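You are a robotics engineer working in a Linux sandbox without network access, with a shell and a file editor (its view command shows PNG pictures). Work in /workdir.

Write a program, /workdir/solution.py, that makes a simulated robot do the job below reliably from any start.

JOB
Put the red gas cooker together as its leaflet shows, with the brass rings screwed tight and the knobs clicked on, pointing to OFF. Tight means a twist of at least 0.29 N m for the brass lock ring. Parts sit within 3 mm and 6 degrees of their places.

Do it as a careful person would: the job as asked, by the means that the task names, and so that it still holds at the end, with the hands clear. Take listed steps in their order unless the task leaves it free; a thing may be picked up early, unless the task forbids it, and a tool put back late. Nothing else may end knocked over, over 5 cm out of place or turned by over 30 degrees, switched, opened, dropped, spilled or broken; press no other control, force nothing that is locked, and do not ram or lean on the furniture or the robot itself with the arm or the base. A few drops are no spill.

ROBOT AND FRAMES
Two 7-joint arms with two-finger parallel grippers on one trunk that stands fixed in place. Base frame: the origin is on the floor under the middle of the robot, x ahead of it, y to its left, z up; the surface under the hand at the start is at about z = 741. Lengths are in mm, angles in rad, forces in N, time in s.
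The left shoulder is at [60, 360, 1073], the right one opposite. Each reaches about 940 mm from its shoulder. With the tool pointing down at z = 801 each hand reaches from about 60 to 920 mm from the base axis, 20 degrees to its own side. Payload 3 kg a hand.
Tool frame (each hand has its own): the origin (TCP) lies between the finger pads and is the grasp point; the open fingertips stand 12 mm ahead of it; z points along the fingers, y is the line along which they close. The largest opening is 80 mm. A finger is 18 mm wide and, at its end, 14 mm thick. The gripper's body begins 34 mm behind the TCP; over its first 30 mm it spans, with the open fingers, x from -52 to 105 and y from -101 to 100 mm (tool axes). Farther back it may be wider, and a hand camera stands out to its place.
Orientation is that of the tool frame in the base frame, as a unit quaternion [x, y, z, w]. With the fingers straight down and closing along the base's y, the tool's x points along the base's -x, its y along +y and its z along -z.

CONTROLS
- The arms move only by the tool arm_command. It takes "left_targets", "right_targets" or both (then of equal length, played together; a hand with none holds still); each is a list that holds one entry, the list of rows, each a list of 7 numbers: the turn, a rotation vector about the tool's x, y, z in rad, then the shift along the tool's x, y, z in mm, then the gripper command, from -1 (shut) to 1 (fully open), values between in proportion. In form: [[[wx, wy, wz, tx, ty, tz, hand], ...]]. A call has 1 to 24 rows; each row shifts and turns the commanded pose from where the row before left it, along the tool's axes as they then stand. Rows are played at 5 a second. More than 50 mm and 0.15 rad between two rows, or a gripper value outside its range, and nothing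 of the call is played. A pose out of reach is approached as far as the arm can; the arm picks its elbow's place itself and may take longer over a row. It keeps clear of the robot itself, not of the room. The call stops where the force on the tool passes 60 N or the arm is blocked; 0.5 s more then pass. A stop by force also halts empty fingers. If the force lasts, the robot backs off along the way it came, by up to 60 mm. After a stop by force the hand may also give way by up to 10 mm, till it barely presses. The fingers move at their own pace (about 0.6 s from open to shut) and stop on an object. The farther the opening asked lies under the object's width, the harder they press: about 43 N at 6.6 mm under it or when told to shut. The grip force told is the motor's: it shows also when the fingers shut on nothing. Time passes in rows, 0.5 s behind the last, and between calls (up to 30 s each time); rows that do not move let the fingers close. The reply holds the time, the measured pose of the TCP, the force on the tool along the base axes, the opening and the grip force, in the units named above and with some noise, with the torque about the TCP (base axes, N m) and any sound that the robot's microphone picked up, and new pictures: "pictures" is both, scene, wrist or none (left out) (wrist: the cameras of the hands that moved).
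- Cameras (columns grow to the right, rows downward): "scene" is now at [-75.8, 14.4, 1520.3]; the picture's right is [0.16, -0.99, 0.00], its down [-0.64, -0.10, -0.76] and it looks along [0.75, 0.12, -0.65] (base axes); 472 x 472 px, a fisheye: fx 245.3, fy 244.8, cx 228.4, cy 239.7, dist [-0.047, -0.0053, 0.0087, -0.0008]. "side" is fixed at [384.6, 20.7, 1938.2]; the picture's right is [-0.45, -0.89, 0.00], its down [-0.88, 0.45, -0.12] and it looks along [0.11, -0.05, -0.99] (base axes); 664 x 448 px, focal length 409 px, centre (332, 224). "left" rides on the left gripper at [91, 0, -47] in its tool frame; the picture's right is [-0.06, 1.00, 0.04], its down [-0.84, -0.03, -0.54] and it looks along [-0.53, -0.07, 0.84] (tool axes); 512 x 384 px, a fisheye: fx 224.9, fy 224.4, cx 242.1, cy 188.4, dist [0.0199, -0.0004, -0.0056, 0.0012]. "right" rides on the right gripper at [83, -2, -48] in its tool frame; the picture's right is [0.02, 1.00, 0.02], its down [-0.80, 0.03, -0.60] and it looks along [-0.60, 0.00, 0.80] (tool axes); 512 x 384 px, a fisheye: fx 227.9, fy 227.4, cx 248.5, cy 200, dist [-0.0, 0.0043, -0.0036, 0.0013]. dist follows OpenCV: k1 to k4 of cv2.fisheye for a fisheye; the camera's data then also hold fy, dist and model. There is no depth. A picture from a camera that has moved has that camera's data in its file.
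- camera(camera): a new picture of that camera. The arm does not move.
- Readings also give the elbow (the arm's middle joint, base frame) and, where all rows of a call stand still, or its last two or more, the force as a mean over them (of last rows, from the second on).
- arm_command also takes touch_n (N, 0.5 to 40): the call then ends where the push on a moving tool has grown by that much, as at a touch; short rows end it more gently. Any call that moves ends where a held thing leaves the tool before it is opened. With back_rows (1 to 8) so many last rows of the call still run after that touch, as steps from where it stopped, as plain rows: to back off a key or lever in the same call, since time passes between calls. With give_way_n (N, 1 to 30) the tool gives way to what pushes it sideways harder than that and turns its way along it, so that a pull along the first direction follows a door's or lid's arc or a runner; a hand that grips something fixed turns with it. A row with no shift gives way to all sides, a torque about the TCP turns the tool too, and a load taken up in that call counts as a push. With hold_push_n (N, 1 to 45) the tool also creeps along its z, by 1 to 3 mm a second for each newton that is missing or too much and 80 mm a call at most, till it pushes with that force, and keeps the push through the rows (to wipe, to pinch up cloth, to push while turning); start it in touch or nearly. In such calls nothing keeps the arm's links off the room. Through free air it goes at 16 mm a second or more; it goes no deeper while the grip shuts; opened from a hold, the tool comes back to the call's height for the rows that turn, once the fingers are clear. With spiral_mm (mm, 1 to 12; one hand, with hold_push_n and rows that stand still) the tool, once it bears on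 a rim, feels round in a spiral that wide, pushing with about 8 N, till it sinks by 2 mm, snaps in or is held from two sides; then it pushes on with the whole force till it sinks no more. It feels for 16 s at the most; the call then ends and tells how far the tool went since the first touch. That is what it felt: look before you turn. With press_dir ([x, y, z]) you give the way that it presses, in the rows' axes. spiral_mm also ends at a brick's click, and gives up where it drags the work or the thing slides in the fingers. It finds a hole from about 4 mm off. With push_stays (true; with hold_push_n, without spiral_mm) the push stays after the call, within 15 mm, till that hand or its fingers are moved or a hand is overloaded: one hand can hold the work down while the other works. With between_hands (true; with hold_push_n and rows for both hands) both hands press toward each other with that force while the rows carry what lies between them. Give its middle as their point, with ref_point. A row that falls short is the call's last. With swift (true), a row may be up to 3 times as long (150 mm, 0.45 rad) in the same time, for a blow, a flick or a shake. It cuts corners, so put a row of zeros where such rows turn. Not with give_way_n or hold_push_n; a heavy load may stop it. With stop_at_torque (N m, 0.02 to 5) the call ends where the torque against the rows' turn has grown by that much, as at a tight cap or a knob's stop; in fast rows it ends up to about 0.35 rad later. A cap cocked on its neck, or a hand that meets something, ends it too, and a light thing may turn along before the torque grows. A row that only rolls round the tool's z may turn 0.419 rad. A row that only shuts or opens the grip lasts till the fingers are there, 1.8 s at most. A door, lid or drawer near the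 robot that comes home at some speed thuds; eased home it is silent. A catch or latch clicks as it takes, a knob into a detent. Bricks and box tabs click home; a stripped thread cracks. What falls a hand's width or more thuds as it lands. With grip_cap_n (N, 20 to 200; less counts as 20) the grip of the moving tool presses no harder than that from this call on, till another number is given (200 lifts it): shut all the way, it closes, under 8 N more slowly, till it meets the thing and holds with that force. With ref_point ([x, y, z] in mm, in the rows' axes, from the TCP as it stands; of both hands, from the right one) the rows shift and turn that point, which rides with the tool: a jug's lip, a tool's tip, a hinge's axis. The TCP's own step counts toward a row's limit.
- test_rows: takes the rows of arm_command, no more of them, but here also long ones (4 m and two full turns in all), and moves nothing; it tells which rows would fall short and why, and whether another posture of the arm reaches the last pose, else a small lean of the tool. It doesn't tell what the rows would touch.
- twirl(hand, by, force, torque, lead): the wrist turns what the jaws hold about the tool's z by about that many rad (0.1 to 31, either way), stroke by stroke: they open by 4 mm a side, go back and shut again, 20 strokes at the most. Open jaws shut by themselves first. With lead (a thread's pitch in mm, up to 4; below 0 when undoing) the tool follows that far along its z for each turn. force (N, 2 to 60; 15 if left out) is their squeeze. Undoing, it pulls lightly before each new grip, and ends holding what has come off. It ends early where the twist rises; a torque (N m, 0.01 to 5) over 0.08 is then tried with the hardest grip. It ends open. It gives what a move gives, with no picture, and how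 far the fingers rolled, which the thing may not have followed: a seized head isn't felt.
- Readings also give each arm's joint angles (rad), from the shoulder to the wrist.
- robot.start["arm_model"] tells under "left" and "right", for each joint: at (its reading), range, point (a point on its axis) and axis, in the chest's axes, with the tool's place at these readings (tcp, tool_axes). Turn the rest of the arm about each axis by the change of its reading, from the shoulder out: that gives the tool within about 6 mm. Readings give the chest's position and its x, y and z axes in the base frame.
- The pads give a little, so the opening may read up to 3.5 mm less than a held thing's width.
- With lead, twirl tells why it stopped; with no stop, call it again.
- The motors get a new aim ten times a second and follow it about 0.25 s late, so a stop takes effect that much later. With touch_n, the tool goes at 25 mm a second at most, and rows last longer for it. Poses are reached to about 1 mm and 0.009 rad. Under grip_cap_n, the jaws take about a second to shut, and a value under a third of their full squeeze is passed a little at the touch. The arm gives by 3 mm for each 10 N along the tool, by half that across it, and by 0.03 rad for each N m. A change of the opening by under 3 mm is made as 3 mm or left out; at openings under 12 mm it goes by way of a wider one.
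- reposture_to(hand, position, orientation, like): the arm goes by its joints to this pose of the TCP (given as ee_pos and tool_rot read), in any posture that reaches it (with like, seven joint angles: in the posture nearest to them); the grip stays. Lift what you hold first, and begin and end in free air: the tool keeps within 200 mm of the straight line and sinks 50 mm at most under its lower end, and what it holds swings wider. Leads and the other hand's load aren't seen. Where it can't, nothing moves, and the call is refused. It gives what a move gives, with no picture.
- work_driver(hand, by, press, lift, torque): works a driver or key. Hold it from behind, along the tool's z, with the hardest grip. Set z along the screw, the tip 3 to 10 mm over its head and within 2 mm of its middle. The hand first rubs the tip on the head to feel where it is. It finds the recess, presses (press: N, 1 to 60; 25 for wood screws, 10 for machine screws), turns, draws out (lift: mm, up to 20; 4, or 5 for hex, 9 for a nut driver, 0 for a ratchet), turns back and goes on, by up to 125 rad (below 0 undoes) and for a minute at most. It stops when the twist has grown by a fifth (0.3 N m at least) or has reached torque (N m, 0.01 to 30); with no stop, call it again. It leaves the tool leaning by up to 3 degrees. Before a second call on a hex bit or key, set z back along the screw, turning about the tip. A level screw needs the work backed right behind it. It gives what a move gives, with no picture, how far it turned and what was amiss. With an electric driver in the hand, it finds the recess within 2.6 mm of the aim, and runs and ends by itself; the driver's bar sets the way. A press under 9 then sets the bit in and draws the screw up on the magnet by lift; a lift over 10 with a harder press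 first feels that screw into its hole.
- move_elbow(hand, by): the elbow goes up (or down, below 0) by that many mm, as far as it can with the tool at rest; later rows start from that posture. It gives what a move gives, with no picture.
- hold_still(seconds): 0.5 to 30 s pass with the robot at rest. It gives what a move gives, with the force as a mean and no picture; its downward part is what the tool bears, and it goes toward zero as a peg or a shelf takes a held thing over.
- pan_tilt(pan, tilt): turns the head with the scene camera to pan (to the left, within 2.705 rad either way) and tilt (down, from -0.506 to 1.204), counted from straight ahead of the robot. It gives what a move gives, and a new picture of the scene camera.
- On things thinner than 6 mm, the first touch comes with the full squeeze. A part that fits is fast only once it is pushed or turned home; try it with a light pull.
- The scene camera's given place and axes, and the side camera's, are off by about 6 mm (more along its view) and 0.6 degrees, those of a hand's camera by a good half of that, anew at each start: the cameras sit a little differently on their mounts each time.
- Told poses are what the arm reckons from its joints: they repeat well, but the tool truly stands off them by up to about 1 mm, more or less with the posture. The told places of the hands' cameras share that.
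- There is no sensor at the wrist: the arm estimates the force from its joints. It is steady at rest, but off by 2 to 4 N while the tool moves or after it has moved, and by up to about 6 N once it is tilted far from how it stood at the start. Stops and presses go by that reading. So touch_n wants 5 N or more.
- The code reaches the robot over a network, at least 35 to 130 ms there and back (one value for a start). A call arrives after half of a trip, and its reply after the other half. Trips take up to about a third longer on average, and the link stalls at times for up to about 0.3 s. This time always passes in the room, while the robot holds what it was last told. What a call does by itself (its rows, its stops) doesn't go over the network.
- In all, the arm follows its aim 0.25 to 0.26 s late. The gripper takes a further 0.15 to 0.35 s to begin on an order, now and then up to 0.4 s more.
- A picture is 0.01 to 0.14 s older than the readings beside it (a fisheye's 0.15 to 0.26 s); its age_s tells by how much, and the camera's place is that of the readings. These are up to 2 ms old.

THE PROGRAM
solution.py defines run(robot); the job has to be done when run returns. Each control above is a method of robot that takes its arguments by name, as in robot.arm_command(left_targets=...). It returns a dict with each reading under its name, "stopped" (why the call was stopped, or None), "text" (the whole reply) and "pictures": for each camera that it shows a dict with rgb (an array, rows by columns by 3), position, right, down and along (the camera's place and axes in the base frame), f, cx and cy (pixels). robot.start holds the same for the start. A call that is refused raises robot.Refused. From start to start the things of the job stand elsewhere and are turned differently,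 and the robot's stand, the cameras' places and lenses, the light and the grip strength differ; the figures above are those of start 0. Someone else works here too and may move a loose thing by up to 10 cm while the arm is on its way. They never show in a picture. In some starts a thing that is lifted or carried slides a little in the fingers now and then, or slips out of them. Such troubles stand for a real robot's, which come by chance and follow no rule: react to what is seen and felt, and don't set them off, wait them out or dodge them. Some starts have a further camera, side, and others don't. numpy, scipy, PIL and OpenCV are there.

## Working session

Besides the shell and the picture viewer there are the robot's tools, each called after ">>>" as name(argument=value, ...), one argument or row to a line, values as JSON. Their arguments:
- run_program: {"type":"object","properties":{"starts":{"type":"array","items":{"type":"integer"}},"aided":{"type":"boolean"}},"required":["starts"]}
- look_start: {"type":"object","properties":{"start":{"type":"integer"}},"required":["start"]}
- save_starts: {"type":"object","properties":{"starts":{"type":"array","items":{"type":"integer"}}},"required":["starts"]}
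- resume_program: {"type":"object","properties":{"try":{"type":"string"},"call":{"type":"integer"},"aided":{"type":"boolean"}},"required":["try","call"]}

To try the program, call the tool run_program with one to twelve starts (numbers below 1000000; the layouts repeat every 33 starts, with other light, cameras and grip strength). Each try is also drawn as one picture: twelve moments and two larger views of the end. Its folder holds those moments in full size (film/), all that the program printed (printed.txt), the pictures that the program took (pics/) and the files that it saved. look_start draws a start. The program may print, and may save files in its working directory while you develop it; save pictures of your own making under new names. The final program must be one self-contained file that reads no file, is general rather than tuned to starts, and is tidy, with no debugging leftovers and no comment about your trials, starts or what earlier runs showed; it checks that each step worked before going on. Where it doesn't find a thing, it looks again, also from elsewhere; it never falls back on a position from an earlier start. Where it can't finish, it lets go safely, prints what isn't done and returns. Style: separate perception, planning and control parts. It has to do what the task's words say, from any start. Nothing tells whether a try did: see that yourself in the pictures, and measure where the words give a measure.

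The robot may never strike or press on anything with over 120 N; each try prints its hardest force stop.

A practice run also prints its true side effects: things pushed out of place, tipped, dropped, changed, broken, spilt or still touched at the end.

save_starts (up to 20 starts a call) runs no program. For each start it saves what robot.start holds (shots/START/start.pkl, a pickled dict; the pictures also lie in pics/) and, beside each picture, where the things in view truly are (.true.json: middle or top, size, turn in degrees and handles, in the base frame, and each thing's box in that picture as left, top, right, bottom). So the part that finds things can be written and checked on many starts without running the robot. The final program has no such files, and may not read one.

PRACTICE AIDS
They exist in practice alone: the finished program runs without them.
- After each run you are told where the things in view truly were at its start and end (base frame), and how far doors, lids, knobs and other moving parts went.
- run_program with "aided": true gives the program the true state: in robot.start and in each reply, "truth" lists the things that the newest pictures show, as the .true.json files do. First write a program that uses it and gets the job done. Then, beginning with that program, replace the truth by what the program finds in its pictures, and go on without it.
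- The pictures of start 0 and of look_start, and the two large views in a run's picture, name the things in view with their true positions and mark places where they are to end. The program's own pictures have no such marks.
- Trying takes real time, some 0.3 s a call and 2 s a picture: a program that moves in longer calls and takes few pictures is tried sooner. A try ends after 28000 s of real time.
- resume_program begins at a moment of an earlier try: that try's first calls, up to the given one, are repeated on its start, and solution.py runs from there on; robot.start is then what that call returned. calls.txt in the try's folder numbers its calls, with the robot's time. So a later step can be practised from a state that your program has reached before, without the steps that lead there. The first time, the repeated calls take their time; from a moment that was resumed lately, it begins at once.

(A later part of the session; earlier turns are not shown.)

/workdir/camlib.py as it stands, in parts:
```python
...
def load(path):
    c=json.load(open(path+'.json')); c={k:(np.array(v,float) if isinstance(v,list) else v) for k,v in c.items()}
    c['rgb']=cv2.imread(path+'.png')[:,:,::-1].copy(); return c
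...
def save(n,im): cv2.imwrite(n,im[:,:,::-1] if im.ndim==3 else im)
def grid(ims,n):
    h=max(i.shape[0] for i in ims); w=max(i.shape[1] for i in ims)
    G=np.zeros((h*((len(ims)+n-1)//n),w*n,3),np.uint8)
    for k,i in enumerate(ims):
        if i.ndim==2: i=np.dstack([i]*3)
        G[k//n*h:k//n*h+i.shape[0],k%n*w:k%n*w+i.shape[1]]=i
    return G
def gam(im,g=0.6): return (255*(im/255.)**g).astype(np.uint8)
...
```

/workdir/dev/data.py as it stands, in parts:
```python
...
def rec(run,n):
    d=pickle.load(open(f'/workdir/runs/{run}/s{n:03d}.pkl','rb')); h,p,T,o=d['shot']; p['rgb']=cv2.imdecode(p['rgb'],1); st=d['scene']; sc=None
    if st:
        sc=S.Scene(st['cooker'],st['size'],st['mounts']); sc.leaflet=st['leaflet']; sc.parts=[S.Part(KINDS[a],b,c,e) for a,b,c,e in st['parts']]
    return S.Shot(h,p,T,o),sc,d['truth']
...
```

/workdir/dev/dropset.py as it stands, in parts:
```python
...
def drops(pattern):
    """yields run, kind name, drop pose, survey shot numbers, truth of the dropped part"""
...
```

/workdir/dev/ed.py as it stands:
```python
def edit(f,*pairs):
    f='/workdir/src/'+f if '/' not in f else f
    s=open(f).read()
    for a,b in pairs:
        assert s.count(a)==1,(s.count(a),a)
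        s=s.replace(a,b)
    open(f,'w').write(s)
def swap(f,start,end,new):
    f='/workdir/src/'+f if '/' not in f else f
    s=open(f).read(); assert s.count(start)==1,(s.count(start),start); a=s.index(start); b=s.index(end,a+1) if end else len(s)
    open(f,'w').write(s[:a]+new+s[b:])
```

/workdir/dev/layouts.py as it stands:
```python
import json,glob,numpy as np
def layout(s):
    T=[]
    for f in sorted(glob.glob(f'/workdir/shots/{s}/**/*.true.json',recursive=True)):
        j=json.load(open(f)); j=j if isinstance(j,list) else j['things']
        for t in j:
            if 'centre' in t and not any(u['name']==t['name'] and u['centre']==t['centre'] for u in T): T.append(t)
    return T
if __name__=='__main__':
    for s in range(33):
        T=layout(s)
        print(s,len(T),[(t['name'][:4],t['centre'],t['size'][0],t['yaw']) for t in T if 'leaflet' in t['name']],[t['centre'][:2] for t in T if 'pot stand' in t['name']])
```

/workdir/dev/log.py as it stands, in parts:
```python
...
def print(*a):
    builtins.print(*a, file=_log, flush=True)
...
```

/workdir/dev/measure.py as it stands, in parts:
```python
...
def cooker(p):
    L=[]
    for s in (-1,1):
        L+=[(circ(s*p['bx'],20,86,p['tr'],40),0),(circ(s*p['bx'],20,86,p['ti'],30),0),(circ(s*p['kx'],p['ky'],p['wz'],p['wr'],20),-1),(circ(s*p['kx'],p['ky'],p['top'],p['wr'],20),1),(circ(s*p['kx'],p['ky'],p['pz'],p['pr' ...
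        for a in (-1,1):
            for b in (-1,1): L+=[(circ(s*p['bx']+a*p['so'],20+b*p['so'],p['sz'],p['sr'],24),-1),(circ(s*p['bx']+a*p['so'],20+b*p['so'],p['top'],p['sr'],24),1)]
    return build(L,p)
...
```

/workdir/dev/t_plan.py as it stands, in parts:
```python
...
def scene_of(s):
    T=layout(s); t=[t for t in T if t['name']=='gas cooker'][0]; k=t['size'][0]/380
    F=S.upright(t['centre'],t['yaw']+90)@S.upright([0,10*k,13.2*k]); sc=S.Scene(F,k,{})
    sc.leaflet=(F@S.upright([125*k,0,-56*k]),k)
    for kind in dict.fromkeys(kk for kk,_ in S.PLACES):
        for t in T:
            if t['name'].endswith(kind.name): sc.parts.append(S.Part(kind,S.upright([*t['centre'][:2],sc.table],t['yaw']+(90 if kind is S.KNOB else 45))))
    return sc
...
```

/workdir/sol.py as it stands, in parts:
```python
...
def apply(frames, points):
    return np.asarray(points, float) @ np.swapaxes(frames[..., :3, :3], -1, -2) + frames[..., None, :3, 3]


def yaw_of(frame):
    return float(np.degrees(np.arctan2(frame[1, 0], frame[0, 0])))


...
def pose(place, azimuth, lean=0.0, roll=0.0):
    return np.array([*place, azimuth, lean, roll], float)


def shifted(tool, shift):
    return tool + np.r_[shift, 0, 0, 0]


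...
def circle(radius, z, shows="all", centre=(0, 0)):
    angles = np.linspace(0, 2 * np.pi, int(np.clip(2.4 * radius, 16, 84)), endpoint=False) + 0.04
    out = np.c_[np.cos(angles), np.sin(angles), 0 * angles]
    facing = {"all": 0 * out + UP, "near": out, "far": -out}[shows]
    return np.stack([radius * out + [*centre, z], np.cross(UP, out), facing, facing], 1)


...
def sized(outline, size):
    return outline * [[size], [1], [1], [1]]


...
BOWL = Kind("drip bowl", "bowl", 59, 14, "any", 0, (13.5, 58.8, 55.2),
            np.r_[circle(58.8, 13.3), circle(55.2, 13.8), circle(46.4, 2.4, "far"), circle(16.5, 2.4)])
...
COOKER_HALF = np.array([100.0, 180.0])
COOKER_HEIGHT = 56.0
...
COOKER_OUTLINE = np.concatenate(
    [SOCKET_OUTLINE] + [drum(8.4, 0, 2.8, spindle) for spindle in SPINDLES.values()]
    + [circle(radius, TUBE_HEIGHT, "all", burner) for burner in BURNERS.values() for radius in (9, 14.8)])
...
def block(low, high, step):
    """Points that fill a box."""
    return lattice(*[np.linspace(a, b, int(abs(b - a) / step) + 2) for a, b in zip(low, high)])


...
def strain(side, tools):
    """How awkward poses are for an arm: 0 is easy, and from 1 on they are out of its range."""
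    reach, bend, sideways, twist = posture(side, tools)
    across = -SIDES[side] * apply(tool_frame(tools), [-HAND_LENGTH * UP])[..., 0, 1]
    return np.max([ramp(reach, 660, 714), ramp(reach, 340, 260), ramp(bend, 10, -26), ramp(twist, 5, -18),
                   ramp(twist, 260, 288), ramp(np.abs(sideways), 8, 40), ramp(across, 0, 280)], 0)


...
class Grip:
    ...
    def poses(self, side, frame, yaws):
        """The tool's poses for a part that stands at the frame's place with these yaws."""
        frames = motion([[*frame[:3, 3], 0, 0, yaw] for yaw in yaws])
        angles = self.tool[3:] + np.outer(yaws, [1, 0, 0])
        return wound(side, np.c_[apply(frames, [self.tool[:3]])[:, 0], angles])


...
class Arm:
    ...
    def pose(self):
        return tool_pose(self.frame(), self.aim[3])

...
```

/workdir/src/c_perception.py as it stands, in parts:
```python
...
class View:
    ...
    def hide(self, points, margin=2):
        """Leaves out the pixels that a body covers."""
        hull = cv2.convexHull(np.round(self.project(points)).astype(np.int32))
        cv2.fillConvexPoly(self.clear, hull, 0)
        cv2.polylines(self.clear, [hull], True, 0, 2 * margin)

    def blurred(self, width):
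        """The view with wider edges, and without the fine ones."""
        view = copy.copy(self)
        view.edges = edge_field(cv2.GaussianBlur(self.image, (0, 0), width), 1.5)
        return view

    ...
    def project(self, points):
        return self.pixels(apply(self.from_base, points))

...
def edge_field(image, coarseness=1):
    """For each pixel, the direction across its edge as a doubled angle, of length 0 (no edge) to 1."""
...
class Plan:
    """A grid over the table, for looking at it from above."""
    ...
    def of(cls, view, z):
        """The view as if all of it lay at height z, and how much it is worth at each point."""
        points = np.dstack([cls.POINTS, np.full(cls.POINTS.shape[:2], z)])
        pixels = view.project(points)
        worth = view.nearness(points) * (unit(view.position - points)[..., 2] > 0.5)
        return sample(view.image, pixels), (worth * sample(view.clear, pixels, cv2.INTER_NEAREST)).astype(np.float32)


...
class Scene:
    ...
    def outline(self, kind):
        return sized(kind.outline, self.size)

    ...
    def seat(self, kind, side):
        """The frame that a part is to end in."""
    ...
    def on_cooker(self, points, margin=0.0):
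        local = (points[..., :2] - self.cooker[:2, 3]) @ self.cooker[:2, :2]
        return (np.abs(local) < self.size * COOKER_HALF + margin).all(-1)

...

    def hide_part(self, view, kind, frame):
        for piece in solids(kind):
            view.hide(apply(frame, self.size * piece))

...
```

```bash
cd /workdir/dev && python dropset.py '02[345]_*'
```

```text
5 46 bowl  h162 x-57 d74 at -60,110 z58 T5 | 11 47 bowl  h162 x-42 d62 at 20,-94 z57 T0 | 12 47 bowl  h168 x-147 d247 at 20,-94 z58 T0 | 19 48 bowl  h171 x-198 d56 at -184,-316 z-0 T0 | 20 48 bowl  h171 x-80 d144 at -132,-210 z34 T45 | 21 48 bowl SLIP h70 x-255 d24 at -232,280 z-0 T0 | 29 49 bowl  h170 x-115 d128 at -139,-330 z-1 T0 | 30 49 bowl SLIP h68 x-187 d25 at -175,-312 z-1 T0 | 31 49 bowl  h170 x-48 d71 at 8,16 z62 T5 | 39 50 bowl  h161 x-41 d62 at 21,-91 z58 T0 | 40 50 bowl  h161 x-43 d123 at 9,18 z63 T7 | 54 53 bowl  h161 x-47 d70 at -17,-5 z61 T8 | 55 53 bowl  h161 x-169 d85 at -221,285 z1 T0 | 68 55 bowl  h161 x-88 d53 at -58,-230 z-1 T0 | 69 55 bowl  h161 x-64 d64 at -37,-197 z31 T46 | 8 46 cover  h159 x-53 d137 at -174,-62 z-1 T180 | 9 46 cover  h158 x-106 d71 at -176,-111 z-1 T180 | 10 46 cover SLIP h16 x-176 d4 at -179,-109 z-1 T180 | 15 47 cover  h169 x-60 d41 at -86,-48 z64 T13 | 16 47 cover  h173 x-2 d77 at -44,-11 z58 T0 | 36 49 cover SLIP h17 x-166 d3 at -165,37 z-1 T0 | 37 49 cover  h165 x-86 d75 at -156,35 z-1 T0 | 38 49 cover  h178 x20 d97 at -74,119 z58 T0 | 58 53 cover  h161 x-74 d62 at -134,-60 z1 T0 | 59 53 cover  h167 x20 d44 at -23,-88 z69 T27 | 66 54 cover  h151 x-32 d22 at -38,282 z-1 T0 | 67 54 cover SLIP h46 x-39 d6 at -44,278 z-1 T0 | 74 55 large burner cover UNSEEN | 75 55 cover  h156 x-127 d55 at -167,-75 z-1 T180 | 0 35 knob SLIP h166 x-145 d59 at -204,-146 z3 T90 | 4 51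 knob SLIP h173 x-111 d154 at -253,106 z-1 T129 | 17 47 knob  h170 x-70 d46 at -59,287 z-0 T0 | 18 47 knob  h168 x-68 d132 at -41,279 z-1 T129 | 25 48 knob  h159 x-79 d407 at -348,262 z-1 T129 | 26 48 knob  h179 x-92 d51 at -96,314 z-1 T0 | 44 50 knob  h174 x-156 d87 at -204,-182 z-1 T129 | 45 50 knob UNSEEN | 60 53 knob  h166 x-63 d70 at -61,206 z1 T0 | 1 37 ring SLIP h47 x-259 d3 at -261,100 z-1 T0 | 13 47 ring  h162 x20 d88 at -49,39 z64 T6 | 22 48 ring  h165 x22 d113 at 132,124 z-0 T180 | 23 48 ring  h153 x-185 d404 at 132,125 z0 T180 | 32 49 ring  h154 x-82 d136 at -150,-271 z16 T90 | 33 49 ring  h156 x-132 d51 at -178,-169 z-1 T0 | 41 50 ring SLIP h17 x-202 d2 at -202,-42 z-1 T0 | 49 52 ring  h147 x-90 d41 at -119,90 z0 T180 | 50 52 ring SLIP h18 x-119 d1 at -118,89 z0 T180 | 51 52 ring  h152 x-8 d217 at -221,126 z0 T0 | 56 53 ring  h142 x-228 d62 at -289,-38 z0 T0 | 57 53 ring  h154 x-8 d57 at -64,-75 z55 T0 | 61 54 ring  h155 x-132 d56 at -181,-41 z-1 T0 | 62 54 ring  h165 x22 d43 at -19,-85 z70 T20 | 70 55 ring  h149 x-51 d40 at -91,82 z54 T0 | 71 55 ring  h154 x-6 d77 at -75,-38 z54 T0 | 78 64 ring SLIP h47 x-59 d68 at -35,-228 z-1 T0 | 79 64 ring SLIP h19 x-203 d1 at -203,-121 z-0 T0 | 3 51 sprea SLIP h47 x-196 d256 at 21,95 z81 T0 | 6 46 sprea  h161 x4 d51 at -11,-1 z53 T0 | 7 46 sprea  h139 x-140 d36 at -131,-283 z-1 T0 | 14 47 sprea  h158 x-150 d40 at -190,94 z0 T0 | 24 48 sprea  h166 x21 d79 at -58,100 z60 T0 | 34 49 sprea  h147 x-207 d55 at -259,31 z0 T0 | 35 49 sprea  h160 x-252 d65 at -312,-59 z0 T0 | 42 50 sprea  h151 x-98 d29 at -126,-29 z0 T0 | 43 50 sprea  h158 x-141 d84 at -223,43 z0 T0 | 52 52 sprea  h155 x20 d41 at -14,-63 z64 T26 | 53 52 sprea  h158 x-31 d235 at -262,18 z-1 T180 | 63 54 sprea  h164 x22 d27 at -2,83 z79 T41 | 64 54 sprea SLIP h46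 x-222 d87 at -146,64 z-1 T180 | 65 54 sprea  h156 x-105 d81 at -186,15 z-1 T0 | 72 55 sprea  h154 x-94 d58 at -151,104 z-0 T0 | 73 55 sprea  h162 x20 d14 at 32,79 z72 T45 | 76 61 sprea SLIP h46 x-288 d52 at -254,-223 z-1 T0 | 77 61 sprea SLIP h17 x-255 d2 at -257,-224 z-1 T0 | 2 40 stand SLIP h92 x-17 d40 at 17,292 z-1 T0 | 27 48 stand  h215 x2 d107 at 43,-324 z-0 T0 | 28 48 stand  h216 x8 d111 at 63,-328 z-0 T0 | 46 50 pot stand UNSEEN | 47 50 pot stand UNSEEN | 48 50 pot stand UNSEEN | 
```

```bash
cd /workdir/dev && cat > /tmp/t.py <<'EOF'
import sys; sys.path.insert(0,'/workdir/dev')
from t_plan import *
for s in (5,7,19):
    sc=scene_of(s); k=sc.size
    print(s,'cooker',sc.cooker[:3,3].round(),round(S.yaw_of(sc.cooker)))
    fr=[('part',p.frame) for p in sc.parts if p.kind is S.STAND]+[('seat'+h,sc.seat(S.STAND,h)) for h in S.SIDES]
    for nm,F in fr:
        o=[]
        for side in S.SIDES:
            for lean in (0,12,22,32,40,48):
                best=9
                for az in (-90,90):
                    g=S.Grip(S.pose([-51.5*k,0,66*k],az,lean),45,60,0)
                    t=g.poses(side,F,S.yaw_of(F)+np.arange(0,360,90))
                    best=min(best,np.maximum(S.strain(side,t),S.strain(side,S.shifted(t,110*S.UP))).min())
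                o.append(f'{side[0]}{lean}:{best:.2f}')
        print('  ',nm,F[:2,3].round(),round(S.yaw_of(F)),' '.join(o))
EOF
python /tmp/t.py
```

```text
5 cooker [ 753. -190.  805.] -6
   part [922. 136.] 128 l0:1.90 l12:1.43 l22:1.11 l32:0.86 l40:0.78 l48:0.99 r0:3.61 r12:3.50 r22:3.25 r32:2.86 r40:2.65 r48:2.54
   part [ 821. -523.] 80 l0:7.00 l12:6.51 l22:6.13 l32:5.80 l40:5.59 l48:5.44 r0:0.00 r12:0.12 r22:0.13 r32:0.15 r40:0.48 r48:0.77
   seatleft [784. -97.] 39 l0:1.24 l12:0.96 l22:0.76 l32:0.72 l40:0.97 l48:1.02 r0:0.00 r12:0.09 r22:0.36 r32:0.62 r40:0.81 r48:0.99
   seatright [ 764. -286.] 39 l0:3.01 l12:2.89 l22:2.47 l32:2.01 l40:1.76 l48:1.62 r0:0.00 r12:0.00 r22:0.27 r32:0.47 r40:0.61 r48:0.74
7 cooker [ 826. -199.  797.] -6
   part [878.  90.] 116 l0:1.48 l12:0.96 l22:0.60 l32:0.47 l40:0.65 l48:0.83 r0:2.53 r12:2.52 r22:2.24 r32:1.86 r40:1.67 r48:1.58
   part [ 946. -527.] -77 l0:8.60 l12:8.20 l22:7.82 l32:7.46 l40:7.24 l48:7.08 r0:2.02 r12:1.73 r22:1.39 r32:1.24 r40:1.27 r48:1.28
   seatleft [ 855. -112.] 39 l0:2.52 l12:2.23 l22:1.76 l32:1.34 l40:1.11 l48:1.12 r0:0.84 r12:0.53 r22:0.40 r32:0.71 r40:0.96 r48:1.20
   seatright [ 836. -290.] 39 l0:4.09 l12:3.93 l22:3.48 l32:3.05 l40:2.81 l48:2.66 r0:0.00 r12:0.06 r22:0.34 r32:0.62 r40:0.84 r48:1.07
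19 cooker [807. 130. 789.] 5
   part [933. 426.] 74 l0:1.57 l12:1.32 l22:1.04 l32:1.06 l40:1.01 l48:1.13 r0:7.18 r12:6.78 r22:6.40 r32:6.05 r40:5.84 r48:5.69
   part [ 860. -210.] -50 l0:3.51 l12:3.33 l22:2.99 l32:2.62 l40:2.43 l48:2.33 r0:0.50 r12:0.14 r22:0.36 r32:0.66 r40:0.89 r48:1.13
   seatleft [819. 217.] 50 l0:0.00 l12:0.08 l22:0.37 l32:0.66 l40:0.90 l48:1.14 r0:3.01 r12:2.83 r22:2.37 r32:1.96 r40:1.73 r48:1.60
   seatright [834.  46.] 50 l0:0.87 l12:0.61 l22:0.43 l32:0.73 l40:0.97 l48:1.00 r0:1.60 r12:1.28 r22:1.05 r32:0.85 r40:0.95 r48:1.20
```

```bash
cd /workdir && python - <<'EOF'
import sys; sys.path.insert(0,'dev')
from ed import *
edit('c_perception.py',('''    def hide_part(self, view, kind, frame):''','''    def unexplained(self, views):
        """How many edges show at each point of the plan, other than those of the cooker and of known parts."""
        edges, total = 0, 1e-3
        box = apply(self.cooker, self.size * block([*-COOKER_HALF - [3, 3], -COOKER_HEIGHT], [*COOKER_HALF + 3, 0], 999))
        for view in (self.view(view.shot) for view in views):
            view.mute(sized(COOKER_OUTLINE, self.size), self.cooker)
            for part in self.parts:
                if part.kind is BOWL:
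                    view.mute(self.outline(BOWL), part.frame)
                else:
                    self.hide_part(view, part.kind, part.frame)
            for z, where in ((self.cooker[2, 3], self.on_cooker(Plan.POINTS, -8)), (self.table, True)):
                image, worth = Plan.of(view, z + 10)
                worth = where * cv2.erode(worth, np.ones((3, 3)))
                edges, total = edges + worth * np.linalg.norm(edge_field(image, 2), axis=2), total + worth
                view.hide(box)
        return edges / total

    def hide_part(self, view, kind, frame):'''),
('''    def blurred(self, width):''','''    def mute(self, outline, frame):
        """Leaves out the pixels along an outline."""
        for pixel in self.project(apply(frame, outline[:, 0])):
            cv2.circle(self.clear, np.round(pixel).astype(int).tolist(), 3, 0, -1)

    def blurred(self, width):'''))
EOF
python dev/build.py; cat > dev/t_sus.py <<'EOF'
from data import *
D=pickle.load(open('/tmp/drops.pkl','rb')); ims=[]
for j in map(int,sys.argv[1:]):
    run,name,at,ns,t=D[j]
    sc=rec(run,ns[-1])[1]; V=[sc.view(rec(run,n)[0]) for n in ns]; t0=time.time()
    u=sc.unexplained(V); print(time.time()-t0)
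    I=0;W=1e-6
    for v in V:
        a,w=S.Plan.of(v,sc.table+10); b,w2=S.Plan.of(v,sc.cooker[2,3]+10); m=sc.on_cooker(S.Plan.POINTS); w=np.where(m,w2,w)**4; I=I+w[...,None]*np.where(m[...,None],b,a); W=W+w
    im=gam(I/W[...,None]); e=np.dstack([np.uint8(255*u.clip(0,1))]*3)
    if t:
        c=((np.array(t['centre'][:2])-S.Plan.POINTS[0,0])/2.5).astype(int); cv2.circle(e,(int(c[1]),int(c[0])),18,(255,0,0),1)
    ims+=[im[::-1,::-1],e[::-1,::-1]]
save('/tmp/f.png',grid(ims,2))
EOF
cd dev; python t_sus.py 0 52 59
```

```text
1.3566503524780273
1.3802077770233154
1.1783092021942139
```

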